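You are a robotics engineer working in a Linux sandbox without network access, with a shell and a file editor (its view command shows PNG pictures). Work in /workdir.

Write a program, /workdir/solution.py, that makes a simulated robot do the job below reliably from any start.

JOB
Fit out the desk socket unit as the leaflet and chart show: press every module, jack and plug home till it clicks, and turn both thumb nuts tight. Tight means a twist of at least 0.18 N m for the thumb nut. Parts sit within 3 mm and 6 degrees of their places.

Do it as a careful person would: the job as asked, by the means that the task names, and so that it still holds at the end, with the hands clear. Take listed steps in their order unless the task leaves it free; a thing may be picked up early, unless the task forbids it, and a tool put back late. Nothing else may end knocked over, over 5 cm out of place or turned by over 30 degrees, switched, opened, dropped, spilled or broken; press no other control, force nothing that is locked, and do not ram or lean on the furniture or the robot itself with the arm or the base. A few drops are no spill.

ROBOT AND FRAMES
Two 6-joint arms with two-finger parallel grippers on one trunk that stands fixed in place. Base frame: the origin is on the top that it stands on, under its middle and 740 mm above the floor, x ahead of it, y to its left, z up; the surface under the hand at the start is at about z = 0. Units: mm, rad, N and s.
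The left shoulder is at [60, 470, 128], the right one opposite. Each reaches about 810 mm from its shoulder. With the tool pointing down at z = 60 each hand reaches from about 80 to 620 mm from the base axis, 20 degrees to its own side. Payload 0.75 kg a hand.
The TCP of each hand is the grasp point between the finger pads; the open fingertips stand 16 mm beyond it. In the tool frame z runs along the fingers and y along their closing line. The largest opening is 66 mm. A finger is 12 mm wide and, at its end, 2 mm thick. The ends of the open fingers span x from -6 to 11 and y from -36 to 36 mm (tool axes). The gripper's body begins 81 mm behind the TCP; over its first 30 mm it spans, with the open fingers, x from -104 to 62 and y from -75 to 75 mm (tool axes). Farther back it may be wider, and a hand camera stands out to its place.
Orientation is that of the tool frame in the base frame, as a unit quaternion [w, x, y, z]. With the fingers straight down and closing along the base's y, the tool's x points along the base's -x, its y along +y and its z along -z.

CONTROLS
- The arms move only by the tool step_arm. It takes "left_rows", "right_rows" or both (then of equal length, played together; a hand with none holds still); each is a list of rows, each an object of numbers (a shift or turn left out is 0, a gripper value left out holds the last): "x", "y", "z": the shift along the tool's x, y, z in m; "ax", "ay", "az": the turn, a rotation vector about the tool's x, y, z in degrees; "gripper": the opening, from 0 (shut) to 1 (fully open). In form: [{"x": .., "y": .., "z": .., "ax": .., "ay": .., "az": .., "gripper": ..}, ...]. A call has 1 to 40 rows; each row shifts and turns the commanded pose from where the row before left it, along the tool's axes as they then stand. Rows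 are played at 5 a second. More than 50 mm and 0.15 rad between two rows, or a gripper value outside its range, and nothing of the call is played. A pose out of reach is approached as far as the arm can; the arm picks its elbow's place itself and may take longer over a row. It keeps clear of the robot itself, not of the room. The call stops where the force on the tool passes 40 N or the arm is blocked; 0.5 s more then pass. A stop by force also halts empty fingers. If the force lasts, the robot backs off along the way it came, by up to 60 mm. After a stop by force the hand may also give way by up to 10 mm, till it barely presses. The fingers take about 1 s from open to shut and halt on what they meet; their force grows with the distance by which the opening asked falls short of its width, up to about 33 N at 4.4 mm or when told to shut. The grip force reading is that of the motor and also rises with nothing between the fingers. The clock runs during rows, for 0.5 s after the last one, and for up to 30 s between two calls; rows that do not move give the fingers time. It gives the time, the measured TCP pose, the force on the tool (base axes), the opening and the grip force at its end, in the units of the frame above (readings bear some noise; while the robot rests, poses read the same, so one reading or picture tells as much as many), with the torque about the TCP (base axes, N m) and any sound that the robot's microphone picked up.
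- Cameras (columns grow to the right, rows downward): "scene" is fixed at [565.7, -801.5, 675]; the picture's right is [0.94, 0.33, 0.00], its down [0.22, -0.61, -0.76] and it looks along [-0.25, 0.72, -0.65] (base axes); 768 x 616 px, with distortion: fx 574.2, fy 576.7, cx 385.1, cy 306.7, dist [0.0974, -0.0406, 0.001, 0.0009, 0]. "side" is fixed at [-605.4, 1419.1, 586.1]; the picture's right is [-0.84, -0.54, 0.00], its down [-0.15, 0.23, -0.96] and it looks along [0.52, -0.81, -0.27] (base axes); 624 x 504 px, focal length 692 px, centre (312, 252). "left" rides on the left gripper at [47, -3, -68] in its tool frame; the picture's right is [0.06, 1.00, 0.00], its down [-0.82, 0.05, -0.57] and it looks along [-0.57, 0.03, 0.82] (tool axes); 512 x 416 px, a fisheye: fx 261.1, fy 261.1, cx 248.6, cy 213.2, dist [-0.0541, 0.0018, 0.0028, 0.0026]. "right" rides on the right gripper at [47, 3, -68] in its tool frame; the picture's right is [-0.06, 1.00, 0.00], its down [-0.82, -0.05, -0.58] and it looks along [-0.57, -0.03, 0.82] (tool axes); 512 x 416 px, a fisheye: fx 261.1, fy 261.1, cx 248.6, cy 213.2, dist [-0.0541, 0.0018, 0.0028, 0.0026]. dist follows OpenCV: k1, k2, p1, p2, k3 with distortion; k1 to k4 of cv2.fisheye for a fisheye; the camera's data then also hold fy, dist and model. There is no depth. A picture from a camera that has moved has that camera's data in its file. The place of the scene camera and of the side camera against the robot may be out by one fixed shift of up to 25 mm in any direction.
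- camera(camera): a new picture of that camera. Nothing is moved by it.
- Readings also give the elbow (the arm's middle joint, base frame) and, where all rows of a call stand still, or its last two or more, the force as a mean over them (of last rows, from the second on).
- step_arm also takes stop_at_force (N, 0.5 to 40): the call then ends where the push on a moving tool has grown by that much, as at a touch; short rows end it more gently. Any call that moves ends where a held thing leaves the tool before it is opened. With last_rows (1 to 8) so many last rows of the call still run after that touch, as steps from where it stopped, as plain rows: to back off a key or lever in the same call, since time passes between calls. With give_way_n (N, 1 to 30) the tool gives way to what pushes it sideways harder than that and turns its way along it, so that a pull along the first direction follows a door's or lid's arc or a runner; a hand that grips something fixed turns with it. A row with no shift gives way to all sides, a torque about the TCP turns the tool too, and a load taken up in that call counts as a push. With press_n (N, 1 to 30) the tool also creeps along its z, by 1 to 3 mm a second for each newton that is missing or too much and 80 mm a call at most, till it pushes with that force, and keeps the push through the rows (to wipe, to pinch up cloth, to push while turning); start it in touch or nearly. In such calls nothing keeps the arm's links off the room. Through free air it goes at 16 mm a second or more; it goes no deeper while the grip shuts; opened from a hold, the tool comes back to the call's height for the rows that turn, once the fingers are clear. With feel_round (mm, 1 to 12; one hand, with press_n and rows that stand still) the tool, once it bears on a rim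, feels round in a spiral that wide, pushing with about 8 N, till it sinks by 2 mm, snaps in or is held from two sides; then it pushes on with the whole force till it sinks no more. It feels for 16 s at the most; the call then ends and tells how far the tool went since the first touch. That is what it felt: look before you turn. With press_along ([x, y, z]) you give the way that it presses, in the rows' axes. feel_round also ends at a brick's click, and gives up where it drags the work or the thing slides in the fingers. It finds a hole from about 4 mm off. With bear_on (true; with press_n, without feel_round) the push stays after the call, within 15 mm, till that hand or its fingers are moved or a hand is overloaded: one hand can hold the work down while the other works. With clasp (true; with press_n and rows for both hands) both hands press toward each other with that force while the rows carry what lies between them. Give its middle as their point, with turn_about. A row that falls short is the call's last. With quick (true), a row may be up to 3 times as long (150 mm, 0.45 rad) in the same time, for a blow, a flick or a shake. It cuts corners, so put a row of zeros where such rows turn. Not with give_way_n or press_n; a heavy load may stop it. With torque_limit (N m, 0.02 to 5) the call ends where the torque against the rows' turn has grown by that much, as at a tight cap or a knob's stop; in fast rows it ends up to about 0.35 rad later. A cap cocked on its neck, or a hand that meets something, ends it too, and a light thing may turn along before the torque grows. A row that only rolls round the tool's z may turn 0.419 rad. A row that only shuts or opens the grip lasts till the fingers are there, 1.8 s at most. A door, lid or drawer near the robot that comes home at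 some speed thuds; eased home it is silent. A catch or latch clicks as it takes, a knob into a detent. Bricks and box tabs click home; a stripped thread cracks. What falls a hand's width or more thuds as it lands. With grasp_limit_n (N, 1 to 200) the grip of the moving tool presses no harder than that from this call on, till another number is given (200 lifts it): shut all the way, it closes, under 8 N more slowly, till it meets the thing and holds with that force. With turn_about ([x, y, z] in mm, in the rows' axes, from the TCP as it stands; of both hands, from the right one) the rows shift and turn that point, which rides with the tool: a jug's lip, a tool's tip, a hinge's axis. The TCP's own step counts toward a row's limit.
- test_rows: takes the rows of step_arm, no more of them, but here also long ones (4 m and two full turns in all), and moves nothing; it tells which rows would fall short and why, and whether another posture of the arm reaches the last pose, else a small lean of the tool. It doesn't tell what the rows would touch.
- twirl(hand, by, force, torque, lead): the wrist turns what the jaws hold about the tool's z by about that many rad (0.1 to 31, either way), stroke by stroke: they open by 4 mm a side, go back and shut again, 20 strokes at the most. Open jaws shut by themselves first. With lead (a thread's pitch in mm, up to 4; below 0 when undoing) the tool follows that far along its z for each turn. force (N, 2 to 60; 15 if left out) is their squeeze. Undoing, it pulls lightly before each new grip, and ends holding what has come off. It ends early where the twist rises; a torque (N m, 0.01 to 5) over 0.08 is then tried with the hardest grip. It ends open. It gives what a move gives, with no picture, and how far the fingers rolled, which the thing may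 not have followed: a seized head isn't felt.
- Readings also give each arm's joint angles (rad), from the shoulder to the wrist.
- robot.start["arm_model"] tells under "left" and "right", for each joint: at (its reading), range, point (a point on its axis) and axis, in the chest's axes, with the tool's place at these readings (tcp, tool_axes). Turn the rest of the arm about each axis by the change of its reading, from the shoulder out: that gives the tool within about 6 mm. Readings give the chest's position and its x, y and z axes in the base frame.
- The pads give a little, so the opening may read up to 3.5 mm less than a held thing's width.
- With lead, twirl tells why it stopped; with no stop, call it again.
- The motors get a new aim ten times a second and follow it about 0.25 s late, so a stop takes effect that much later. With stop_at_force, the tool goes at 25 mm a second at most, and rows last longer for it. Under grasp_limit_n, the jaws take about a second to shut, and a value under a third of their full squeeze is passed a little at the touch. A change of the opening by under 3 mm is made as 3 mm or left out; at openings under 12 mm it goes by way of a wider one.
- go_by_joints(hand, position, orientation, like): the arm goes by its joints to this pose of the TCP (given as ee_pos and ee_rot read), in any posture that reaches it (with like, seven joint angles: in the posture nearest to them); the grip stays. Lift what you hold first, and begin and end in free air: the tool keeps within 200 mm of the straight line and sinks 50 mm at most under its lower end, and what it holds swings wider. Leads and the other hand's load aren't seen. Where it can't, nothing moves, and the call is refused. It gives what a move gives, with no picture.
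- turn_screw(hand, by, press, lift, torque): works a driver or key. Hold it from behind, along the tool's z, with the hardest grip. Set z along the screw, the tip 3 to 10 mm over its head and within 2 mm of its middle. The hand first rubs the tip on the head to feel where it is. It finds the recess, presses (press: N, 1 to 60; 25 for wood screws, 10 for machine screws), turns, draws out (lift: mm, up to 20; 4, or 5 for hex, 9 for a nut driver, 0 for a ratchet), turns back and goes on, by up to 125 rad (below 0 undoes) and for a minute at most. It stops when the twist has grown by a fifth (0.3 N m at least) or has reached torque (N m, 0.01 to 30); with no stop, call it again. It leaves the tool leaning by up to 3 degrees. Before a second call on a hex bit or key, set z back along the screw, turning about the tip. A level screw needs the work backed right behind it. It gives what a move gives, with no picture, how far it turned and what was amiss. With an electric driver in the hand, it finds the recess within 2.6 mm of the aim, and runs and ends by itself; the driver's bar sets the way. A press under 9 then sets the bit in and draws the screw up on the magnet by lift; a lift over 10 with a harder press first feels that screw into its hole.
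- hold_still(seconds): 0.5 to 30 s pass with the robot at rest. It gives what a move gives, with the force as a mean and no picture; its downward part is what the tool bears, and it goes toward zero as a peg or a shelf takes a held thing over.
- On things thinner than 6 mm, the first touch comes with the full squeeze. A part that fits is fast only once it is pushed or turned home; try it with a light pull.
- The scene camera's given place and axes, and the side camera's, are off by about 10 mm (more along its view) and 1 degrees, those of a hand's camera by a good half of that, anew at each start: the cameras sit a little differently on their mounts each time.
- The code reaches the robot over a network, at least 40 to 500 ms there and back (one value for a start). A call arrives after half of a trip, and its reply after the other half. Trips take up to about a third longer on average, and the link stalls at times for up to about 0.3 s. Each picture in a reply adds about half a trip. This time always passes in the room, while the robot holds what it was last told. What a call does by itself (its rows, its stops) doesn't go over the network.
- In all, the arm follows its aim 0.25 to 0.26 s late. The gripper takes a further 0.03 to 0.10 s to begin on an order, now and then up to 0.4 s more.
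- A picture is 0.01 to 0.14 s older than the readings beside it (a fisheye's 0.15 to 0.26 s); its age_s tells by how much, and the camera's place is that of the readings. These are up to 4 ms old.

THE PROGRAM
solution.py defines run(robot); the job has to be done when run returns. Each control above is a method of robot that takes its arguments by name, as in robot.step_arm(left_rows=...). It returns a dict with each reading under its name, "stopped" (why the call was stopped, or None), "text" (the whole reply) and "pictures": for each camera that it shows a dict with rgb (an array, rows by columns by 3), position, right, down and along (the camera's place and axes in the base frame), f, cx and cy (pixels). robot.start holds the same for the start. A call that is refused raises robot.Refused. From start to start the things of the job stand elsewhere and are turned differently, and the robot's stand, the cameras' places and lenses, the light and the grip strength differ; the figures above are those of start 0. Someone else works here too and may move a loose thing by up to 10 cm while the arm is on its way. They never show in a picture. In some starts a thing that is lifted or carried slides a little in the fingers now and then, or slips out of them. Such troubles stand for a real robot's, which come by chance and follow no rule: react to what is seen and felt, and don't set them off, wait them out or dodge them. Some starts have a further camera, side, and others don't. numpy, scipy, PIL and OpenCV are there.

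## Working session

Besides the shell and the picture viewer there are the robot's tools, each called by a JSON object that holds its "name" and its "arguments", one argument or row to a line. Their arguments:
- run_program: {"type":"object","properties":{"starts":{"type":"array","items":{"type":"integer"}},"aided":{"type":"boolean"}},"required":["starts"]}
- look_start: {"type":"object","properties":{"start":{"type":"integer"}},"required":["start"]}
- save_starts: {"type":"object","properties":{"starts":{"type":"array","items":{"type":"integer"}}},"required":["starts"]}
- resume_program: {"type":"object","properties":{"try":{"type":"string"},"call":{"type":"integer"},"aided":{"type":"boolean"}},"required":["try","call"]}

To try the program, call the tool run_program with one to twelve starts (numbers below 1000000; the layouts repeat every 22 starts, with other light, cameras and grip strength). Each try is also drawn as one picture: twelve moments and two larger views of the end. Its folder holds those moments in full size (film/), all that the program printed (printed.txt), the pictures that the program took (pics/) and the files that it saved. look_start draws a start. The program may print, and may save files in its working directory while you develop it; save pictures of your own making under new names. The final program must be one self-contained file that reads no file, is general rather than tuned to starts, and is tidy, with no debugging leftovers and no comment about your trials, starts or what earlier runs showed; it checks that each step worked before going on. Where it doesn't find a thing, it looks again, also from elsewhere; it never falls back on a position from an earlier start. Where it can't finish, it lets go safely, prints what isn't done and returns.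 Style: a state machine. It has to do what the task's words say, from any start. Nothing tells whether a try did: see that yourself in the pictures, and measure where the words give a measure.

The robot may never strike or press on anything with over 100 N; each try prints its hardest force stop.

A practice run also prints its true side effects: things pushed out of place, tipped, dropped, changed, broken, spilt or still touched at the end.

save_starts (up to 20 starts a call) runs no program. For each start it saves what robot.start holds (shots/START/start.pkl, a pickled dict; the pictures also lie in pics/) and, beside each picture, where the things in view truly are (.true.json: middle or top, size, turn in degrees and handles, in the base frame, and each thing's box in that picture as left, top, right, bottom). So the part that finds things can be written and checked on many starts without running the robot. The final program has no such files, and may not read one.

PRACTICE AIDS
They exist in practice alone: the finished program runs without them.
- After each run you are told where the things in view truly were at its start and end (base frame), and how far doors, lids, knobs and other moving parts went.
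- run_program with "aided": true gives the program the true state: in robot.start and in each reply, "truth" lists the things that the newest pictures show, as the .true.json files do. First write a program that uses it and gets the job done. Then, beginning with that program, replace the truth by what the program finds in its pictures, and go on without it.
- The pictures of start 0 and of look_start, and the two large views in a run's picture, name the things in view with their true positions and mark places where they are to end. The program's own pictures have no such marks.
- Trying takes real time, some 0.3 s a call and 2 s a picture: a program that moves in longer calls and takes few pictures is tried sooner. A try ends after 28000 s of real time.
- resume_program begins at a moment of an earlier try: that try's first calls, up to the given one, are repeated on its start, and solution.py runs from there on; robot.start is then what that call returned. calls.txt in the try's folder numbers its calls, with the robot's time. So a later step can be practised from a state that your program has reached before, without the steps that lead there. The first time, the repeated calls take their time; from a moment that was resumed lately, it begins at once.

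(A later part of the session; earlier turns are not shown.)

```bash
cd /workdir; cat src/0_head.py src/a_geom.py src/d_things.py src/e_parts.py
```

```text
"""Fits out the desk socket unit: modules, jacks, top frame, thumb nuts, safety plug and charger, dongles.

The hands' cameras first look at the unit from several postures, which tells how the arms' readings err, and then at the
whole table, where each part is found by its colour and edges. A planner picks for each part the hand, the grasp and any
hand-over or regrasp that brings it upright over its seat; it is felt into the hole, pushed till it clicks and then looked at.
Job, at the end of the file, is the state machine."""
import collections
import contextlib
import enum
import itertools
import math
import re

import cv2
import numpy as np
from scipy.spatial.transform import Rotation

HANDS = ("left", "right")
EX, EY, EZ = np.eye(3)
norm = np.linalg.norm
rad = np.radians


# ---------------------------------------------------------------- poses (4 x 4, millimetres; also stacks of them)

def rot(axis, angle):
    R = np.zeros(np.shape(angle) + (3, 3))
    i, j = (axis + 1) % 3, (axis + 2) % 3
    R[..., axis, axis] = 1
    R[..., i, i] = R[..., j, j] = np.cos(angle)
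    R[..., j, i] = np.sin(angle)
    R[..., i, j] = -R[..., j, i]
    return R


def rot_x(angle):
    return rot(0, angle)


def rot_y(angle):
    return rot(1, angle)


def rot_z(angle):
    return rot(2, angle)


def exp_rot(v):
    return cv2.Rodrigues(np.asarray(v, float))[0]


def log_rot(R):
    axis = np.array([R[2, 1] - R[1, 2], R[0, 2] - R[2, 0], R[1, 0] - R[0, 1]]) / 2
    cosine = (np.trace(R) - 1) / 2
    if cosine < -0.999:
        return cv2.Rodrigues(np.ascontiguousarray(R))[0].ravel()
    return unit(axis) * math.atan2(norm(axis), cosine)


def pose(p=(0, 0, 0), R=np.eye(3)):
    T = np.zeros(np.broadcast_shapes(np.shape(p)[:-1], R.shape[:-2]) + (4, 4))
    T[..., :3, :3], T[..., :3, 3], T[..., 3, 3] = R, p, 1
    return T


def inv(T):
    R = np.swapaxes(T[..., :3, :3], -1, -2)
    return pose(-(R @ T[..., :3, 3:])[..., 0], R)


def apply(T, P):
    """Many points by one pose, or one point by many poses."""
    if T.ndim > 2:
        return T[..., :3, :3] @ np.asarray(P, float) + T[..., :3, 3]
    return np.asarray(P, float) @ T[:3, :3].T + T[:3, 3]


def shifted(T, d):
    return pose(T[..., :3, 3] + d, T[..., :3, :3])


def nudged(T, x):
    """T shifted by x[:3] and turned about its own origin by x[3:], both in the outer axes."""
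    return pose(T[:3, 3] + x[:3], exp_rot(x[3:]) @ T[:3, :3])


def difference(A, B):
    """The nudge that takes B to A."""
    return np.r_[A[:3, 3] - B[:3, 3], log_rot(A[:3, :3] @ B[:3, :3].T)]


def unit(v):
    v = np.asarray(v, float)
    return v / (norm(v, axis=-1, keepdims=True) + 1e-12)


def angle_to(direction, axis):
    """Degrees between unit vectors and an axis."""
    return np.degrees(np.arccos(np.clip(direction @ axis, -1, 1)))


def circle_steps(degrees):
    return rad(np.arange(0, 360, degrees))


DOWN = np.diag([-1.0, 1.0, -1.0])


# ---------------------------------------------------------------- the gripper

OPENING = 66.0
TIP = np.array([2.5, 0, 14.5])


def finger_section(z, width):
    """The x and y that a finger spans at a given z of the tool."""
    back = TIP[2] - z
    inner = width / 2 + 0.1 * back
    return (-2.7 - 0.366 * min(back, 66), 7.7 + 0.19 * back if back < 54 else 26.0,
            inner, inner + min(2.0 + 0.32 * max(back, 0), 16.5))


def finger_shape(width):
    """The edges of both fingers that the hand's own camera sees."""
    shape = Shape(1.5)
    for side in (-1, 1):
        def at(x, z, out=0.0):
            return x, side * (width / 2 + 1.51 - 0.1 * z + out), z

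        for a, b in (((7.6, 14.5), (-2.6, 14.5)), ((-2.6, 14.5), (-25.3, -47.6)), ((1.2, -3.9), (9.2, -44.7)),
                     ((9.2, -44.7), (18.1, -54.1)), ((15.8, -57.2), (-0.9, -57.1)), ((7.6, 14.5, 1.9), (13.2, -14.8, 9.8))):
            shape.edge(at(*a), at(*b), -side * EY)
        for x in (10.8, -1.3, -13.4):
            shape.outline([at(x + math.cos(a), -63.4 + math.sin(a)) for a in np.arange(8) * math.pi / 4], -side * EY)
    shape.solid((0, 0, -201), (1, 1, -200))
    return shape.done()


BODY_BOXES = np.array([[(-26, -76, -112), (26, 76, -77)], [(-106, -24, -138), (-56, 24, -81)], [(-60, -26, -132), (-20, 26, -97)],
                       [(24, -10, -92), (62, 10, -64)], [(-40, -36, -170), (28, 36, -105)], [(-36, -36, -232), (36, 36, -165)]], float)


def surface(box, pitch):
    """Points on the faces of a box."""
    axes = [np.linspace(lo, hi, int((hi - lo) / pitch) + 2) for lo, hi in box.T]
    grid = np.stack(np.meshgrid(*axes), -1).reshape(-1, 3)
    return grid[((grid == box[0]) | (grid == box[1])).any(1)]


def finger_corners(widths, levels):
    """The eight corners of each piece of what the two fingers sweep between some openings, cut at the levels."""
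    pieces = []
    for side, pair in itertools.product((-1, 1), zip(levels, levels[1:])):
        sections = [finger_section(z, min(widths))[:3] + finger_section(z, max(widths))[3:] for z in pair]
        pieces.append([(sections[k][i], side * sections[k][2 + j], pair[k]) for i, j, k in np.ndindex(2, 2, 2)])
    return np.array(pieces)


def mask_own_fingers(view, mount, width):
    """Strike out the pixels that the hand's own fingers fill."""
    levels = (14.5, 4, -8, -20, -30, -39, -40, -56, -75)
    for side in (-1, 1):
        for pair in zip(levels, levels[1:]):
            rings = []
            for z in pair:
                x0, x1, y0, y1 = finger_section(z, width)
                rings.append(surface(np.array([(x0, y0, z), (x1, y1 + 1, z)]), 8) * (1, side, 1))
            hull = cv2.convexHull(np.round(view.pixels(apply(inv(mount), np.concatenate(rings)))).astype(np.int32))
            cv2.fillConvexPoly(view.free, hull, 0)
            cv2.polylines(view.free, [hull], True, 0, 4)


# ---------------------------------------------------------------- the unit and its parts, in the unit's axes

HOUSING_TOP, BAY, PITCH = 38.0, 44.3, 48.0
RACK_X, RACK_TOP = -110.0, 23.8
STUD_Y, STUD_TOP = 186.2, 62.1
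FRAME_X = 100.0
NUT_TRAVEL = 5.5


def bay_y(number):
    return PITCH * (4 - number)


def unit_shape():
    """The housing, the rack and the frame's stand, which are screwed to the table."""
    shape = Shape(3)
    shape.block(60, 405.2, 0, HOUSING_TOP, skip=("-z",), solid=False)
    shape.solid((-30, -202.6, 0), (30, 202.6, 4))
    for number in range(1, 8):
        shape.rectangle(0, bay_y(number), HOUSING_TOP, BAY, BAY)
        if number < 7:
            shape.solid((-30, bay_y(number + 1) + BAY / 2, 0), (30, bay_y(number) - BAY / 2, HOUSING_TOP))
    for side in (-1, 1):
        for lo, hi in (((BAY / 2, -202.6, 0), (30, 202.6, HOUSING_TOP)), ((-30, bay_y(1) + BAY / 2, 0), (30, 202.6, HOUSING_TOP)),
                       ((-12, 202, 0), (12, 226, 5))):
            shape.solid(*np.sort(np.array([lo, hi]) * (side, side, 1), axis=0))
        shape.solid(*np.sort(np.array([(RACK_X - 12, 245 * side, 0), (RACK_X + 12, 269 * side, 5)]), axis=0))
        shape.cylinder(0, side * STUD_Y, HOUSING_TOP, STUD_TOP, 4.8, rims=(1,))
    shape.solid((FRAME_X - 26, -172, 0), (FRAME_X + 26, 172, 5))
    for side in (-1, 1):
        shape.solid((FRAME_X - 26, side * 135 - 7, 0), (FRAME_X + 26, side * 135 + 7, 12))
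        shape.solid((FRAME_X - 12, side * 184 - 12, 0), (FRAME_X + 12, side * 184 + 12, 5))
    shape.box((RACK_X - 16, -245, 0), (RACK_X + 16, 245, RACK_TOP), skip=("-z",))
    for k in range(4):
        shape.rectangle(RACK_X, 75 + 50 * k, RACK_TOP, 15.6, 16.9)
    shape.rectangle(RACK_X, -30, RACK_TOP, 5.6, 14.5)
    for y in (-132.8, -151.8, -207.8, -226.8):
        shape.circle(RACK_X, y, RACK_TOP, 5.5)
    return shape.done()


def solid_shape(boxes):
    """A shape that only stands in the way."""
    shape = Shape(1000)
    for lo, hi in boxes:
        shape.box(lo, hi)
    return shape.done()


def board_shape(width, length):
    """A leaning board: x runs up its face and z stands out of it."""
    shape = Shape(4)
    shape.edge((0, -width / 2, 0), (0, width / 2, 0), EZ)
    for side in (-1, 1):
        shape.edge((0, side * width / 2, 0), (length * 0.6, side * width / 2, 0), EZ)
    shape.solid((-2, -width / 2 - 3, -120), (length, width / 2 + 3, 3), inset=4)
    return shape.done()


def frame_shape():
    shape = Shape(3)
    shape.block(58.2, 406, 0, 10, skip=("-z",), solid=False)
    shape.rectangle(0, 0, 10, 47.9, 336)
    for side in (-1, 1):
        shape.circle(0, side * STUD_Y, 10, 6, weight=2)
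        for lo, hi in (((24, -203, 0), (29.1, 203, 10)), ((-29.1, 168, 0), (29.1, 203, 10))):
            shape.solid(*np.sort(np.array([lo, hi]) * (side, side, 1), axis=0))
    return shape.done()


def module_shape(face):
    shape = Shape(2.5)
    shape.block(42.7, 42.7, 2, 30, skip=("+z",), solid=False)
    shape.solid((-21.4, -21.4, 0), (21.4, 21.4, 30), inset=0.2)
    shape.block(46.8, 46.8, 30, 42)
    x, y, sx, sy = {"socket": (0, 9.5, 4.6, 4.6), "usb": (11.5, 0, 5.1, 12.5), "carrier": (11.5, 0, 15.3, 16.8),
                    "rocker": (0, 0, 23.4, 16.6), "blank": (0, 0, 0, 0)}[face]
    grid = level_shifts(15, 1.2) + (0, 0, 42)
    beyond = (np.abs(np.abs(grid[:, :2]) - (x, y)) - (sx / 2, sy / 2)).max(1)
    shape.face, shape.marked = grid[np.abs(beyond - 0.3) > 1.5], beyond[np.abs(beyond - 0.3) > 1.5] < 0
    for side in (-1, 1):
        if face == "socket":
            shape.circle(0, y * side, 42, sx)
        elif face in ("usb", "carrier"):
            shape.rectangle(x * side, 0, 42, sx, sy)
    if face == "socket":
        shape.circle(0, 0, 42, 38.2, weight=0.6)
    if face == "rocker":
        shape.rectangle(0, 0, 45.5, sx, sy, 0.4)
        shape.solid((-sx / 2, -sy / 2, 42), (sx / 2, sy / 2, 48), inset=2.9)
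        shape.face[shape.marked, 2], shape.rocker = 45.5, True
    return shape.done()


def jack_shape(port):
    shape = Shape(1.5)
    shape.block(13.9, 15.6, 1, 18, skip=("+z", "-z"), solid=False)
    shape.block(13.9, 15.6, 0, 3, skip=("+z",), radius=1, solid=False)
    shape.solid((-7, -7.8, 0), (7, 7.8, 18), inset=0.5)
    shape.block(17.8, 20.7, 18, 28.8)
    if len(port) == 2:
        shape.rectangle(0, 0, 28.8, *port)
    else:
        shape.circle(0, 0, 28.8, *port)
    return shape.done()


def dongle_shape(tongue, body, radius):
    """tongue and body are each (thickness, width, height of the upper end)."""
    shape = Shape(1.5)
    shape.block(*tongue[:2], 0, tongue[2], skip=("+z",))
    shape.block(*body[:2], tongue[2], body[2], radius=radius)
    return shape.done()


def with_pins(shape, length):
    for y in (-9.5, 9.5):
        shape.cylinder(0, y, 1.5, length, 3.7, rims=())
        shape.edge((0, y - 1, 0), (0, y + 1, 0), EX, -EX)
        shape.solid((-1, y - 1, 0), (1, y + 1, 2))
    return shape.done()


def charger_shape():
    shape = Shape(2)
    shape.block(22.6, 35.8, 19.5, 62.8, radius=3)
    return with_pins(shape, 19.5)


def plug_shape():
    shape = Shape(2)
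    shape.cylinder(0, 0, 17.9, 20.5, 35.7)
    shape.block(5.8, 23.6, 19, 35, skip=("-z",), radius=1.5)
    return with_pins(shape, 17.9)


def nut_shape():
    shape = Shape(1.5)
    shape.cylinder(0, 0, 1.5, 13.8, 24.7)
    shape.circle(0, 0, 13.8, 6.1, weight=2)
    shape.solid((-8, -8, 0), (8, 8, 2))
    return shape.done()


UNIT = unit_shape()
BOARDS = ((board_shape(420, 310), 215), (board_shape(340, 220), -210))
BOARD_LEAN = rad(59)


# ---------------------------------------------------------------- the job's things

def tipped(axis, degrees):
    return rot(axis, rad(degrees))


UPRIGHT, OVERTURNED = np.eye(3), tipped(0, 180)
FLAT = (tipped(1, 90), tipped(0, 90), OVERTURNED)


class Kind:
    """What things of one sort share.

    rests are the ways that they can lie, the usual one first, and relays what it costs to set them down so, by the rest's number.
    sites are where the fingers take them: (height, closing axis, width, how far the tips pass the axis, cost).
    depth is how far they go in, and straddle the opening with which the fingertips press on them."""

    def __init__(self, rests, relays, sites, depth, straddle=0.0):
        self.rests, self.relays, self.sites, self.depth, self.straddle = rests, relays, sites, depth, straddle
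        self.grasps = None


def both_ways(height, widths, beyond, costs=(0, 0)):
    return [(height, axis, width, beyond, cost) for axis, width, cost in zip((EX, EY), widths, costs)]


MODULE = Kind((UPRIGHT, tipped(0, 86), tipped(1, 86), OVERTURNED), {0: 0, 1: 2, 2: 2},
              both_ways(38.5, (46.8, 46.8), 4) + both_ways(12, (42.7, 42.7), 4, (1, 1)), 30, 34)
JACK = Kind((tipped(1, 84), tipped(0, 82), UPRIGHT, OVERTURNED), {0: 0, 1: 0.5, 2: 2},
            both_ways(24.3, (17.8, 20.7), 3.8, (0.3, 0)) + both_ways(6.5, (13.9, 15.6), 3.5) + [(14.4, EZ, 28.8, 3.5, 1)], 18, 14)
FRAME = Kind((UPRIGHT,), {}, [], 24)
NUT = Kind((UPRIGHT, tipped(0, 90)), {0: 0}, [(8.5, EY, 24.7, 4, 0)], 6.5)
PLUG = Kind((UPRIGHT, tipped(1, 48), tipped(1, 135), tipped(0, 70), OVERTURNED), {0: 4},
            both_ways(28.5, (5.8, 23.6), 4, (0, 0.7)) + both_ways(19.2, (35.7, 35.7), 2, (3, 3)), 15.8)
CHARGER = Kind(FLAT, {0: 0, 1: 0.5}, both_ways(51, (22.6, 35.8), 5) + both_ways(29, (22.6, 35.8), 4.5), 19.5)
STICK = Kind(FLAT, {0: 0}, both_ways(36, (9, 18), 2) + both_ways(17, (9, 18), 2, (0.2, 0.2)), 9)
RECEIVER = Kind(FLAT, {0: 0}, both_ways(25, (8, 15.8), 1.8, (1, 1)) + both_ways(20.5, (8, 15.8), 1.8) + both_ways(14, (8, 15.8), 1.8, (0.2, 0.2))
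                + [(4, EY, 11.5, 1.8, 0.3), (15.5, EZ, 31, 1.8, 1)], 10)
DONGLE = Kind(FLAT, {0: 0}, both_ways(52, (12, 28), 3, (0.3, 0.3)) + both_ways(27, (12, 28), 3), 9)


class Thing:
    """One loose part, with its step of the leaflet, its seat in the unit's axes and the part that takes it.

    turns is how often it looks alike in a full turn about its z, and slot its pose when it stands in the rack."""

    def __init__(self, name, step, kind, shape, colour, seat, host=None, turns=2, slot=None):
        self.name, self.step, self.kind, self.shape, self.colour = name, step, kind, shape, colour
        self.seat, self.host, self.turns, self.slot = np.array(seat, float), host, turns, slot
        self.heights = np.arange(-NUT_TRAVEL if kind is NUT else 0, kind.depth, 1.3)
        self.mishaps, self.efforts, self.presses, self.searches, self.offered = [], 0, 0, 0, False
        self.lose(None)

    def resting(self, R):
        """Its pose when it lies in the way R with its middle over the origin."""
        return pose(np.r_[-(R @ self.shape.middle)[:2], -(self.shape.corners @ R[2]).min()], R)

    @property
    def middle(self):
        return apply(self.pose, self.shape.middle)

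    def lose(self, where):
        self.pose, self.merit, self.last_seen, self.examined = None, 0.0, where, set()
        self.entered, self.clicked, self.home = False, False, False


def make_things():
    """The parts in the places that the chart gives them; the front is towards the robot."""
    modules = (("switch", "rocker", "black"), ("white socket", "socket", "white"), ("red socket", "socket", "red"),
               ("charging module", "usb", "grey"), ("black carrier", "carrier", "black"), ("white carrier", "carrier", "white"),
               ("blank module", "blank", "grey"))
    bays = {number: Thing(name, 1, MODULE, module_shape(face), colour, (0, bay_y(number), HOUSING_TOP - 30), turns=4 if face == "blank" else 2)
            for number, (name, face, colour) in enumerate(modules, 1)}
    front, back = -11.5, 11.5

    def plugged(name, step, kind, shape, colour, host, x=0.0, **options):
        top = host.seat[2] + host.shape.hi[2]
        return Thing(name, step, kind, shape, colour, (x, host.seat[1], top - kind.depth), host, **options)

    jacks = [plugged(colour + " jack", 2, JACK, jack_shape(port), colour, bays[number], x) for colour, port, number, x in
             (("purple", (4.8, 14.5), 5, back), ("green", (6.0,), 5, front), ("yellow", (11, 12), 6, back), ("orange", (11, 12), 6, front))]
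    frame = Thing("top frame", 3, FRAME, frame_shape(), None, (0, 0, HOUSING_TOP))
    nuts = [Thing(hand + " thumb nut", 4, NUT, nut_shape(), "yellow", (0, STUD_Y * SIDE[hand], STUD_TOP - NUT.depth), turns=12) for hand in HANDS]
    return list(bays.values()) + jacks + [frame] + nuts + [
        plugged("safety plug", 5, PLUG, plug_shape(), "yellow", bays[3]),
        plugged("charger", 5, CHARGER, charger_shape(), "black", bays[2]),
        plugged("receiver", 6, RECEIVER, dongle_shape((4.3, 11.5, 10), (8, 15.8, 31), 2), "white", bays[4], front),
        plugged("memory stick", 6, STICK, dongle_shape((4.3, 11.5, 9), (9, 18, 49), 2), "red", bays[4], back, slot=pose((RACK_X, 20, 15))),
        plugged("video dongle", 6, DONGLE, dongle_shape((4.2, 14, 9), (12, 28, 69), 2), "black", jacks[0], back, slot=pose((RACK_X, -80, 15)))]
```

```bash
cd /workdir; cat src/k_job.py
```

```text
# ---------------------------------------------------------------- the job

State = enum.Enum("State", "SURVEY CHOOSE SEEK APPROACH TAKE DECIDE HAND_OVER SET_DOWN INSERT INSPECT PRESS TIGHTEN "
                           "TAKE_FRAME SET_FRAME RECOVER FINISH END")
MOST_EFFORTS, MOST_TROUBLES = 24, 80
TIGHTENING, NUT_OPENING = (0.28, 0.28, 0.25, 0.25, 0.21, 0.21), 33.0
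SLID = 4.0


def backed(T, distance):
    return T @ pose((0, 0, -distance))


def lifted(T, height):
    return shifted(T, EZ * height)


class Job:
    """The state machine. Each state is the method of its name, and returns the next state."""

    def __init__(self, robot):
        self.room = Room(make_things())
        self.body = Scout(robot, self.room)
        self.arms = list(self.body.arms.values())
        self.thing, self.plan, self.arm, self.detail, self.attempt = None, None, None, None, None
        self.reached, self.reason, self.troubles = None, None, 0

    def run(self, state=State.SURVEY):
        while state is not State.END:
            log(state.name, self.thing and self.thing.name, job=self, state=state)
            self.attempt = None if state is not State.RECOVER else self.attempt
            try:
                state = getattr(self, state.name.lower())()
            except Trouble as trouble:
                log("TROUBLE", trouble)
                self.troubles, self.reason = self.troubles + 1, trouble
                state = State.END if state is State.FINISH else State.RECOVER if self.troubles < MOST_TROUBLES else State.FINISH
            self.listen()
        undone = [thing.name for thing in self.room.things if not thing.home]
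        print("Not done: " + ", ".join(undone) if undone else "Every part has clicked home and both thumb nuts are tight.")

    def listen(self):
        """Note what has clicked in and what has popped out. Returns whether the thing in hand is clicked in."""
        sounds, self.body.sounds = self.body.sounds, []
        for sound in sounds:
            fast = [t for t in self.room.things if t.clicked]
            if sound != "pop" and self.thing:
                self.thing.clicked = True
            elif fast:
                loosened = self.thing if self.thing in fast else min(fast, key=lambda t: min(norm(t.middle - a.tool[:3, 3]) for a in self.arms))
                loosened.clicked, loosened.home = False, False
        return bool(self.thing and self.thing.clicked)

    def survey(self):
        room = self.room
        views = self.body.survey()
        frame, loose = next(t for t in room.things if t.kind is FRAME), [t for t in room.things if t.kind is not FRAME]
        find_frame(views, frame, room, room.unit @ pose((FRAME_X, 0, 12)), 15, 4)
        find_boards(views, room)
        find_things(views, loose, room, True)
        room.unexplored = []
        log("unit", room.unit[:3, 3], [(t.name, round(t.merit, 2)) for t in room.things if t.merit < SURE])
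        self.body.seek([t for t in loose if t.merit < SURE], None, views)
        for thing in loose:
            thing.searches = int(thing.pose is None)
        left, right = (t for t in loose if t.kind is NUT)
        if left.pose is not None and right.pose is not None and left.pose[1, 3] < right.pose[1, 3]:
            left.pose, right.pose = right.pose, left.pose
        return State.CHOOSE

    def in_the_way(self, thing, margin):
        """The loose things that are on a thing's way into its seat, or that lie on the frame."""
        seat = self.room.seats(thing)[0]
        poses = lifted(seat, np.arange(2, thing.kind.depth + 25, 8)[:, None])
        if thing.kind is FRAME:
            poses = np.concatenate([poses, lifted(thing.pose, np.array([[8], [20]]))])
        hulls = shape_hulls(thing.shape, pose())
        return [t for t in self.room.placed([thing]) if not (t.home or t.entered or t.kind is FRAME)
                and clearance(hulls, poses, Blocks([(t.shape.boxes, t.pose, 0)]), margin + 1).min() < margin]

    def takes_up(self, thing, aside):
        """Plan for a thing, and tell whether there is a way."""
        self.thing, thing.efforts = thing, thing.efforts + 1
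        self.plan = Plan(self.body, thing, aside)
        return np.isfinite(self.plan.pick(self.arms).cost)

    def choose(self):
        """Take the leaflet's steps in their order; first find what is lost, and clear away what is in the way."""
        todo = [t for t in self.room.things if not t.home]
        step = min((t.step for t in todo), default=0)
        self.thing = next((t for t in todo if t.pose is None and t.searches < (3 if t.step == step else 1)), None)
        if self.thing:
            return State.SEEK
        due = [t for t in todo if t.step == step and t.pose is not None and t.efforts < MOST_EFFORTS]
        due.sort(key=lambda t: (not t.entered, t.efforts // 8, round(t.shape.hi[2]), abs(t.middle[1])))
        blockers = {t: [] if t.entered else self.in_the_way(t, -1) for t in due}
        for blocker in dict.fromkeys(sum(blockers.values(), [])):
            if blocker.efforts < MOST_EFFORTS and self.takes_up(blocker, True):
                return State.APPROACH
        for thing in (t for t in due if not blockers[t]):
            if thing.kind is FRAME or thing.entered:
                self.thing, thing.efforts = thing, thing.efforts + 1
                return State.TAKE_FRAME if thing.kind is FRAME else State.TIGHTEN if thing.kind is NUT else State.PRESS
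            if self.takes_up(thing, False):
                return State.APPROACH
        for thing in due:
            near = [t for t in self.room.placed([thing]) if not (t.home or t.entered or t.kind is FRAME)
                    and norm(t.middle - thing.middle) < t.shape.radius + thing.shape.radius + 25]
            for neighbour in near + self.in_the_way(thing, 25):
                if neighbour.efforts < MOST_EFFORTS and self.takes_up(neighbour, True):
                    return State.APPROACH
        for thing in due:
            thing.efforts += 6
            thing.lose(thing.middle)
        return State.CHOOSE if due else State.FINISH

    def seek(self):
        thing = self.thing
        thing.searches += 1
        if thing.kind is FRAME:
            self.body.seek_frame(thing)
        else:
            self.body.seek([thing], thing.last_seen)
        if thing.pose is not None:
            thing.searches = 0
        return State.CHOOSE

    def stand_off(self, arms):
        """Go near the best grasp, and return it."""
        pick = self.plan.pick(arms)
        if not np.isfinite(pick.cost):
            raise Trouble("no way to take it")
        self.arm, self.thing.pose, self.attempt = pick.arm, pick.pose, (pick.arm.hand, pick.pose @ pick.tool)
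        goal = lifted(backed(pick.pose @ pick.tool, 25), 28)
        log("  pick %.1f" % pick.cost, self.arm.hand, "site", self.plan.grasps.points[pick.number][2], self.plan.grasps.widths[pick.number], "open", pick.opening, "tilt %.0f" % angle_to(goal[:3, 2], -EZ), "skew %.0f" % angle_to(pick.tool[:3, 1], self.plan.grasps.tools[pick.number, :3, 1]), self.thing.middle)
        if np.abs(difference(goal, self.arm.tool) / (12, 12, 12, 0.2, 0.2, 0.2)).max() > 1 or abs(pick.opening - self.arm.width) > 2:
            self.body.park(self.body.other(self.arm))
            self.body.travel(self.arm, goal, pick.opening)
        return pick

    def approach(self):
        self.stand_off(self.arms)
        if self.body.sight_lying(self.body.look(self.arm), self.thing, 7.5):
            return State.TAKE
        self.thing.lose(self.thing.middle)
        return State.CHOOSE

    def close_on(self, arm, number, T):
        """Shut the fingers on the thing at T, which they square and centre."""
        grasps, opening = self.plan.grasps, arm.width
        self.body.grip({arm: 0})
        log("  shut", arm.width, grasps.widths[number], arm.force)
        if abs(arm.width + 0.7 - grasps.widths[number]) > 2.6:
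            self.body.grip({arm: opening})
            raise Trouble("the fingers did not shut on it as they should")
        T = inv(self.reached) @ T
        point, closing = apply(T, grasps.points[number]), T[:3, :3] @ grasps.tools[number, :3, 1]
        arm.grasp = pose(point * (1, 0, 1), exp_rot(np.cross(closing, EY))) @ pose(-point) @ T
        arm.load, arm.held_width = self.thing, grasps.widths[number]

    def reach(self, arm, goal):
        self.body.slide(arm, goal, 5)
        miss = norm(apply(arm.tool, TIP) - apply(goal, TIP))
        log("  reached", apply(inv(goal), arm.tool[:3, 3]), arm.force)
        if miss > 6:
            raise Trouble("the fingers were held up")
        if miss > 1.6:
            self.body.slide(arm, goal, 3)
            log("  reached", apply(inv(goal), arm.tool[:3, 3]), arm.force)
        self.reached = arm.tool

    def take(self):
        body, thing = self.body, self.thing
        pick, arm = self.stand_off([self.arm]), self.arm
        body.slide(arm, backed(thing.pose @ pick.tool, 18), 10)
        if not body.sight_lying(body.look(arm), thing, 3):
            thing.lose(thing.middle)
            raise Trouble("it is no longer there")
        self.reach(arm, thing.pose @ pick.tool)
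        self.close_on(arm, pick.number, thing.pose)
        thing.lose(thing.middle)
        body.withdraw(arm, 60, EZ)
        body.sight_load(arm, body.look(arm))
        return State.DECIDE

    def decide(self):
        self.thing.efforts += 1
        cost, state, self.detail = self.plan.next_move(self.arm)
        if not self.plan.aside and (self.thing.efforts > MOST_EFFORTS or not np.isfinite(cost)):
            self.plan = Plan(self.body, self.thing, True)
            cost, state, self.detail = self.plan.next_move(self.arm)
        log("  next %.1f" % cost, self.arm.hand, "tilt %.0f" % angle_to(inv(self.arm.grasp)[:3, 2], -EZ))
        if np.isfinite(cost) and self.thing.efforts < MOST_EFFORTS + 5:
            return state
        self.put_off([self.arm])
        return State.CHOOSE

    def put_off(self, arms):
        """Lower what the hands hold till it bears, and let go."""
        for _ in range(3):
            heights = [arm.tool[2, 3] for arm in arms]
            self.body.play({arm: [arm.command] * 25 for arm in arms}, press_n=4, press_along=(-arms[0].tool[2, :3]).tolist())
            if max(height - arm.tool[2, 3] for height, arm in zip(heights, arms)) < 40:
                break
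        for arm in arms:
            arm.load.lose(apply(arm.tool, TIP))
        self.let_go({arm: arm.width + 12 for arm in arms})

    def let_go(self, openings, distance=22, rise=30):
        for arm in openings:
            arm.load = None
        self.body.grip(openings)
        for arm in openings:
            self.body.withdraw(arm, distance)
            if rise:
                self.body.withdraw(arm, rise, EZ)

    def hand_over(self):
        body, thing, giver, number = self.body, self.thing, self.arm, self.detail
        taker, grasp = body.other(giver), self.plan.grasps.tools[number]
        opening, self.attempt = self.plan.grasps.widths[number] + 2 * PASS_SLACK, ("pass", grasp)
        place = meeting(body, giver, grasp, opening)
        log("  meet", place[:3, 3], "site", self.plan.grasps.points[number][2], self.plan.grasps.widths[number], "V %.0f" % angle_to(grasp[:3, 2], inv(giver.grasp)[:3, 2]))
        body.park(taker)
        body.travel(giver, place @ inv(giver.grasp))
        if body.sight_load(giver, body.look(giver)) > SLID:
            return State.DECIDE
        T, views = giver.tool @ giver.grasp, []
        body.travel(taker, backed(T @ grasp, 62), opening)
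        views.append(body.look(taker))
        body.slide(taker, backed(T @ grasp, 22), 10)
        views.append(body.look(taker))
        hand = [(solid_shape(gripper_boxes(giver.width)), giver.tool)]
        fits = [fit_shape(views, thing.shape, shifted(T, d), firm(1.2, 0.8, lever=T[:3, :3] @ thing.shape.middle), hand, (5, 3, 2), T, 200)
                for d in np.r_[np.zeros((1, 3)), np.eye(3) * 2.5, np.eye(3) * -2.5]]
        fit = max(fits, key=lambda f: f.score - 0.01 * norm(f.T - T) ** 2)
        log("  offered %.2f" % fit.score, difference(fit.T, T) * (1, 1, 1, 57, 57, 57))
        show(views[1], "offered", thing, fit.T)
        if fit.score < 0.45 and body.sight_load(giver, body.look(giver)) > SLID:
            body.withdraw(taker, 50)
            return State.DECIDE
        T = fit.T if fit.score > 0.35 else T
        self.reach(taker, T @ grasp)
        self.close_on(taker, number, T)
        self.arm = taker
        self.let_go({giver: giver.held_width + 2 * PASS_SLACK}, 65, 0)
        body.sight_load(taker, body.look(taker))
        body.park(giver)
        return State.DECIDE

    def set_down(self):
        body, arm, thing, (place, opening) = self.body, self.arm, self.thing, self.detail
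        self.attempt = arm.hand, place @ inv(arm.grasp)
        log("  down at", apply(place, thing.shape.middle), place[2, :3])
        body.park(body.other(arm))
        body.travel(arm, lifted(place, 50) @ inv(arm.grasp))
        if body.sight_load(arm, body.look(arm)) > SLID:
            return State.DECIDE
        body.slide(arm, lifted(place, 8) @ inv(arm.grasp), 10)
        body.slide(arm, lifted(place, -1) @ inv(arm.grasp), 2.5)
        height = (arm.tool @ arm.grasp - place)[2, 3]
        log("  down", (arm.tool @ arm.grasp - place)[:3, 3], arm.force)
        if height > 5:
            raise Trouble("something is under it")
        thing.pose, thing.merit = lifted(arm.tool @ arm.grasp, -height), SURE
        self.let_go({arm: opening})
        return State.CHOOSE

    def feel(self, arm, force):
        """Press down and feel round for the hole."""
        self.body.play({arm: [arm.command] * 3}, press_n=force, feel_round=3, press_along=(-arm.tool[2, :3]).tolist())

    def push(self, arm, point, forces):
        """Push straight down at a point, ever harder till it clicks, and ease off."""
        for force in forces:
            if self.listen():
                break
            command = arm.bearing(point, -EZ * force)
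            whole = self.body.play({arm: list(np.linspace(arm.command, command, 4)[1:]) + [command] * 3})
            log("  push", force, "%.1f" % apply(arm.tool, TIP)[2], arm.force)
            if not whole:
                break
        self.body.relax(arm)

    def is_in(self, arm, seat):
        """Whether the held thing has clicked, or is seen to have entered its hole. Sets its pose if so."""
        body, thing, height = self.body, self.thing, 0.0
        if not self.listen():
            view = body.look(arm)
            body.sight_load(arm, view)
            T = view.tool @ arm.grasp
            off = difference(T, body.sight_place(view, thing.seat + EZ * thing.kind.depth, [(thing.shape, T)], thing.host) @ seat)
            log("  in?", off * (1, 1, 1, 57, 57, 57))
            height = off[2]
            if norm(off[:2]) > 3 or norm(off[3:5]) > rad(10) or height > thing.kind.depth - np.clip(0.4 * thing.kind.depth, 3.5, 9):
                return False
        thing.pose, thing.entered, thing.presses = lifted(seat, height), True, 0
        return True

    def insert(self):
        """Bring the thing over its hole as the camera sees both, and feel it in."""
        body, arm, thing, (seat, opening) = self.body, self.arm, self.thing, self.detail
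        depth, self.attempt, thing.offered = thing.kind.depth, (arm.hand, seat @ inv(arm.grasp)), True
        inward = unit((shoulder(arm.hand) - seat[:3, 3]) * (1, 1, 0))
        body.park(body.other(arm))
        body.travel(arm, lifted(seat, depth + 38) @ inv(arm.grasp))
        for offset in (0.6 * inward, 0 * inward, 2 * inward, np.cross(EZ, inward) * 1.5, np.cross(inward, EZ) * 1.5):
            body.slide(arm, lifted(seat, depth + 12) @ inv(arm.grasp))
            view = body.look(arm)
            if body.sight_load(arm, view) > SLID:
                body.withdraw(arm, 25, EZ)
                return State.DECIDE
            found = body.sight_place(view, thing.seat + EZ * depth, [(thing.shape, view.tool @ arm.grasp)], thing.host) @ seat
            body.hover(arm, shifted(found, EZ * (depth + 2.5) + offset) @ inv(arm.grasp), arm.grasp[:3, 3], 0.9)
            log("  over", (arm.tool @ arm.grasp - found)[:3, 3] - EZ * depth, inward)
            self.feel(arm, 6 if thing.kind is NUT else 20)
            log("  felt", (arm.tool @ arm.grasp - found)[:3, 3], arm.force)
            before = arm.grasp
            if self.is_in(arm, seat):
                self.let_go({arm: opening}, 30, 0)
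                return State.INSPECT
            body.withdraw(arm, max(20, depth + 22 - (arm.tool @ arm.grasp - found)[2, 3]), EZ)
            if norm(arm.grasp - before) > SLID:
                break
        raise Trouble("it does not go in")

    def inspect(self):
        """A part is home when it has clicked and is seen to sit low."""
        thing = self.thing
        seat = self.room.seat_near(thing, thing.pose)
        merit, _ = self.body.sight_seated(self.body.look(self.arm), thing)
        if self.listen() and ((thing.pose - seat)[2, 3] < 1.8 or thing.presses > 0):
            thing.pose, thing.home = seat, True
        elif merit < 0.56 and not thing.clicked:
            thing.lose(seat[:3, 3])
        elif thing.presses > 2:
            thing.entered = False
        self.body.withdraw(self.arm, 25, EZ)
        return State.CHOOSE

    def come_over(self, point, width, turns):
        """Bring the best placed hand, upright, over a point of the thing in its seat. Returns its pose there, as it sees it."""
        body, thing, options = self.body, self.thing, []
        tools = np.array([tool_at(apply(thing.pose, point), self.room.unit[:3, :3] @ rot_z(rad(turn)) @ EY, -EZ) for turn in turns])
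        gaps = clearance(gripper_hulls(width), tools, self.room.blocks([thing]), 8)
        for arm in self.arms:
            q = arm.geometry.rough_joints(tools)
            costs = strain(q) + strain(arm.geometry.rough_joints(lifted(tools, 30))) + crowding(gaps) + 0.1 * np.nan_to_num(np.abs(q - arm.q)).sum(1)
            options.append((costs.min(), arm, tools[costs.argmin()]))
        cost, self.arm, goal = min(options, key=lambda option: option[0])
        if not np.isfinite(cost):
            raise Trouble("no hand gets there")
        body.park(body.other(self.arm))
        body.travel(self.arm, lifted(goal, 30), width)
        merit, error = body.sight_seated(body.look(self.arm), thing)
        if merit < 0.56 and not thing.clicked:
            thing.lose(thing.middle)
            raise Trouble("it is not in its seat")
        return error @ tool_at(apply(thing.pose, point), goal[:3, 1], -EZ)

    def press(self):
        """Press a part home with the fingertips."""
        thing = self.thing
        thing.presses += 1
        top = EZ * (42 if thing.kind is MODULE else thing.shape.hi[2])
        goal = self.come_over(top, thing.kind.straddle, (0, 180) if thing.kind.straddle else (0, 90, 180, 270))
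        self.body.slide(self.arm, lifted(goal, 1), 5)
        clicked, thing.clicked = thing.clicked, False
        self.push(self.arm, apply(goal, TIP), (10, 18) if clicked else (10, 18, 26, 32, 32))
        thing.clicked = self.listen() or clicked
        self.body.withdraw(self.arm, 30)
        self.body.grip({self.arm: 50})
        return State.INSPECT

    def stroke(self, arm, goal, squeeze, angle, step, torque):
        """Take the nut anew and turn it on by an angle. Returns whether the twist rose to a torque (N m) on the way."""
        body, end = self.body, 2.8 * SIDE[arm.hand]
        body.grip({arm: NUT_OPENING})
        if abs(arm.q[5] + end) < angle + 0.05:
            body.roll(arm, SIDE[arm.hand] * (arm.q[5] - end), 0.41)
        goal = min(goal @ pose(R=rot_z(circle_steps(0.5))), key=lambda T: norm(T - arm.tool))
        if norm((goal - arm.tool)[:3, 3]) > 1.5:
            body.hover(arm, goal, np.zeros(3), 1.5)
        body.grip({arm: 0}, squeeze)
        log("  stroke", arm.width, arm.squeeze, (arm.tool - goal)[:3, 3], "%.2f" % arm.q[5], "%.2f" % arm.torque[2])
        if abs(arm.width - 24.3) > 2.5:
            raise Trouble("the nut is not between the fingers")
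        stopped = not body.roll(arm, angle, step, torque_limit=torque)
        log("  turned", arm.width, arm.squeeze, (arm.tool - goal)[:3, 3], "%.2f" % arm.q[5], "%.2f" % arm.torque[2], arm.force)
        return stopped

    def tighten(self):
        """Run a thumb nut down with a light grip, then turn it with a firm one. It is home when the twist has risen and it sits low."""
        body, nut = self.body, self.thing
        seat = lifted(self.room.seats(nut)[0], -NUT_TRAVEL)
        goal = self.come_over(EZ * (5.5 + (seat - nut.pose)[2, 3]), NUT_OPENING + 4, range(0, 360, 30)) @ pose((TIP[0], 0, 0))
        arm = self.arm
        self.reach(arm, goal)
        any(self.stroke(arm, goal, 18, 5.5, 0.4, 0.1) for _ in range(10))
        stops = itertools.accumulate(self.stroke(arm, goal, 200, 1.2, 0.04, torque) for torque in TIGHTENING)
        tight = 2 in stops
        body.grip({arm: NUT_OPENING + 4})
        body.withdraw(arm, 30, EZ)
        body.sight_seated(body.look(arm), nut)
        if tight and (nut.pose - seat)[2, 3] < 3:
            nut.pose, nut.home = seat, True
        return State.CHOOSE

    def take_frame(self):
        """Take the frame by both ends."""
        body, frame, seat, grasps = self.body, self.thing, self.room.seats(self.thing)[0], {}
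        frame.pose = max(frame.pose @ pose(R=rot_z(circle_steps(180))), key=lambda T: T[1, 1])
        for arm in self.arms:
            side, ends = SIDE[arm.hand], np.array([165, 175, 155, 185, 145, 135, 125])
            tools = np.array([tool_at(np.array([0, side * y, 3.0]), side * EX, -EZ) for y in ends])
            costs = access(arm, np.array([frame.pose, seat])[:, None] @ tools, 58.2, self.room.blocks([frame]), 45, frame.mishaps)[0]
            tool, sighted = tools[np.argmin(np.minimum(costs, 50).sum(0) + np.abs(ends - 165) / 40)], frame.pose
            self.attempt = arm.hand, frame.pose @ tool
            body.travel(arm, lifted(frame.pose @ tool, 42), OPENING)
            for reach in (7, 2):
                view, others = body.look(arm), self.room.shapes([frame])
                starts = [sighted] + best_starts([view], frame.shape, [sighted], level_shifts(reach, 1), 1, others, 150)
                fit = best_fit([view], frame.shape, starts, firm((2, 2, 0.6), 0.4, lever=(sighted @ tool - sighted)[:3, 3]), others)
                log("  frame %.2f" % fit.score, tool[1, 3], difference(fit.T, sighted) * (1, 1, 1, 57, 57, 57))
                show(view, "frame", frame, fit.T, tool[:3, 3])
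                if fit.score < 0.4:
                    frame.lose(frame.middle)
                    raise Trouble("the frame is no longer there")
                sighted = fit.T
                body.hover(arm, lifted(sighted @ tool, 13), TIP, 1.3)
            self.reach(arm, sighted @ tool)
            grasps[arm] = inv(arm.tool) @ sighted
        body.grip({arm: 0 for arm in self.arms})
        if any(abs(arm.width - 57.7) > 2.5 for arm in self.arms):
            body.grip({arm: OPENING for arm in self.arms})
            raise Trouble("the fingers did not shut on the frame")
        for arm in self.arms:
            arm.load, arm.grasp = frame, grasps[arm]
        self.detail = frame.pose
        frame.lose(frame.middle)
        return State.SET_FRAME

    def set_frame(self):
        """Carry the frame over the studs, and feel each end onto its own."""
        body, frame, start, seat = self.body, self.thing, self.detail, self.room.seats(self.thing)[0]
        holes, studs = {arm: EY * STUD_Y * SIDE[arm.hand] for arm in self.arms}, {}
        held, over = {arm: inv(start) @ arm.tool for arm in self.arms}, lifted(seat, FRAME.depth + 14)

        def carry(A, B, count):
            body.follow({arm: [arm.joints(nudged(A, difference(B, A) * k / count) @ held[arm]) for k in range(1, count + 1)] for arm in self.arms})

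        def gap(arm):
            return apply(arm.tool @ arm.grasp, holes[arm]) - studs[arm]

        raised = lifted(start, (over - start)[2, 3])
        carry(start, raised, 8)
        carry(raised, over, 10)
        for _ in range(3):
            for arm in self.arms:
                view = body.look(arm)
                T = view.tool @ arm.grasp
                fit = fit_shape([view], frame.shape, T, firm(1.3, 1.0, lever=T[:3, :3] @ holes[arm]), self.room.shapes())
                arm.grasp = inv(view.tool) @ fit.T
                studs[arm] = apply(body.sight_place(view, holes[arm] + EZ * 50, [(frame.shape, fit.T)]) @ seat, holes[arm])
                log("  frame %.2f" % fit.score, gap(arm))
            body.follow({arm: [arm.joints(shifted(arm.tool, (EZ * (FRAME.depth + 2) - gap(arm)) * k / 4)) for k in range(1, 5)] for arm in self.arms})
            for arm in self.arms * 3:
                if gap(arm)[2] > 1.0:
                    self.feel(arm, 8)
                    log("  felt", *[gap(a) for a in self.arms])
            if max(gap(arm)[2] for arm in self.arms) < 8:
                break
            body.follow({arm: [arm.joints(lifted(arm.tool, (FRAME.depth + 12 - gap(arm)[2]) * k / 8)) for k in range(1, 9)] for arm in self.arms})
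        else:
            carry(over, raised, 10)
            carry(raised, start, 10)
            frame.pose = start
            self.let_go({arm: OPENING for arm in self.arms})
            return State.CHOOSE
        body.play({arm: [arm.command] * 10 for arm in self.arms}, press_n=10)
        log("  pressed", *[gap(a) for a in self.arms])
        frame.pose, heights = seat, []
        self.let_go({arm: OPENING for arm in self.arms}, 35, 0)
        for arm in self.arms:
            view = body.look(arm)
            body.sight_place(view, holes[arm] + EZ * 50, [])
            fit = best_fit([view], frame.shape, lifted(seat, np.array([[0], [3], [7]])), firm((0.5, 0.5, 2), 0.7, lever=holes[arm]), self.room.shapes([frame]))
            heights.append((apply(fit.T, holes[arm]) - apply(seat, holes[arm]))[2] if fit.score > 0.35 else np.inf)
            show(view, "seated", frame, fit.T, holes[arm])
            body.withdraw(arm, 25, EZ)
        log("  frame heights", heights)
        frame.home = max(heights) < 2.5
        return State.CHOOSE

    def recover(self):
        """Back off, and see what the hands still hold."""
        body = self.body
        body.call("hold_still", seconds=1.0)
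        if self.thing and self.attempt:
            self.thing.mishaps.append(self.attempt)
        dropped = [arm for arm in self.arms if arm.load and arm.width < EMPTY]
        for arm in dropped:
            arm.load.lose(apply(arm.tool, TIP))
            arm.load = None
        holders = [arm for arm in self.arms if arm.load]
        if holders and holders[0].load.kind is FRAME:
            self.put_off(holders)
            holders = []
        elif len(holders) > 1:
            self.let_go({body.other(self.arm): body.other(self.arm).width + 2 * PASS_SLACK}, 0, 0)
            holders = [self.arm]
        for arm in self.arms:
            if arm not in holders and (arm.tool[2, 3] < 120 or norm((arm.tool - body.other(arm).tool)[:3, 3]) < 80):
                body.withdraw(arm, 55)
        if not holders:
            return State.SURVEY if self.room.unexplored else State.CHOOSE
        self.arm = holders[0]
        if self.listen() and self.thing.kind is not NUT:
            self.thing.pose = self.room.seat_near(self.thing, self.arm.tool @ self.arm.grasp)
            self.thing.entered = True
            self.let_go({self.arm: self.arm.width + 9}, 30, 0)
            return State.INSPECT
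        if self.arm.tool[2, 3] < 140:
            body.withdraw(self.arm, 35, EZ)
        body.sight_load(self.arm, body.look(self.arm))
        return State.DECIDE

    def finish(self):
        holders = [arm for arm in self.arms if arm.load]
        if holders:
            self.put_off(holders)
        for arm in self.arms:
            self.body.park(arm)
        return State.END


def run(robot):
    Job(robot).run()
```

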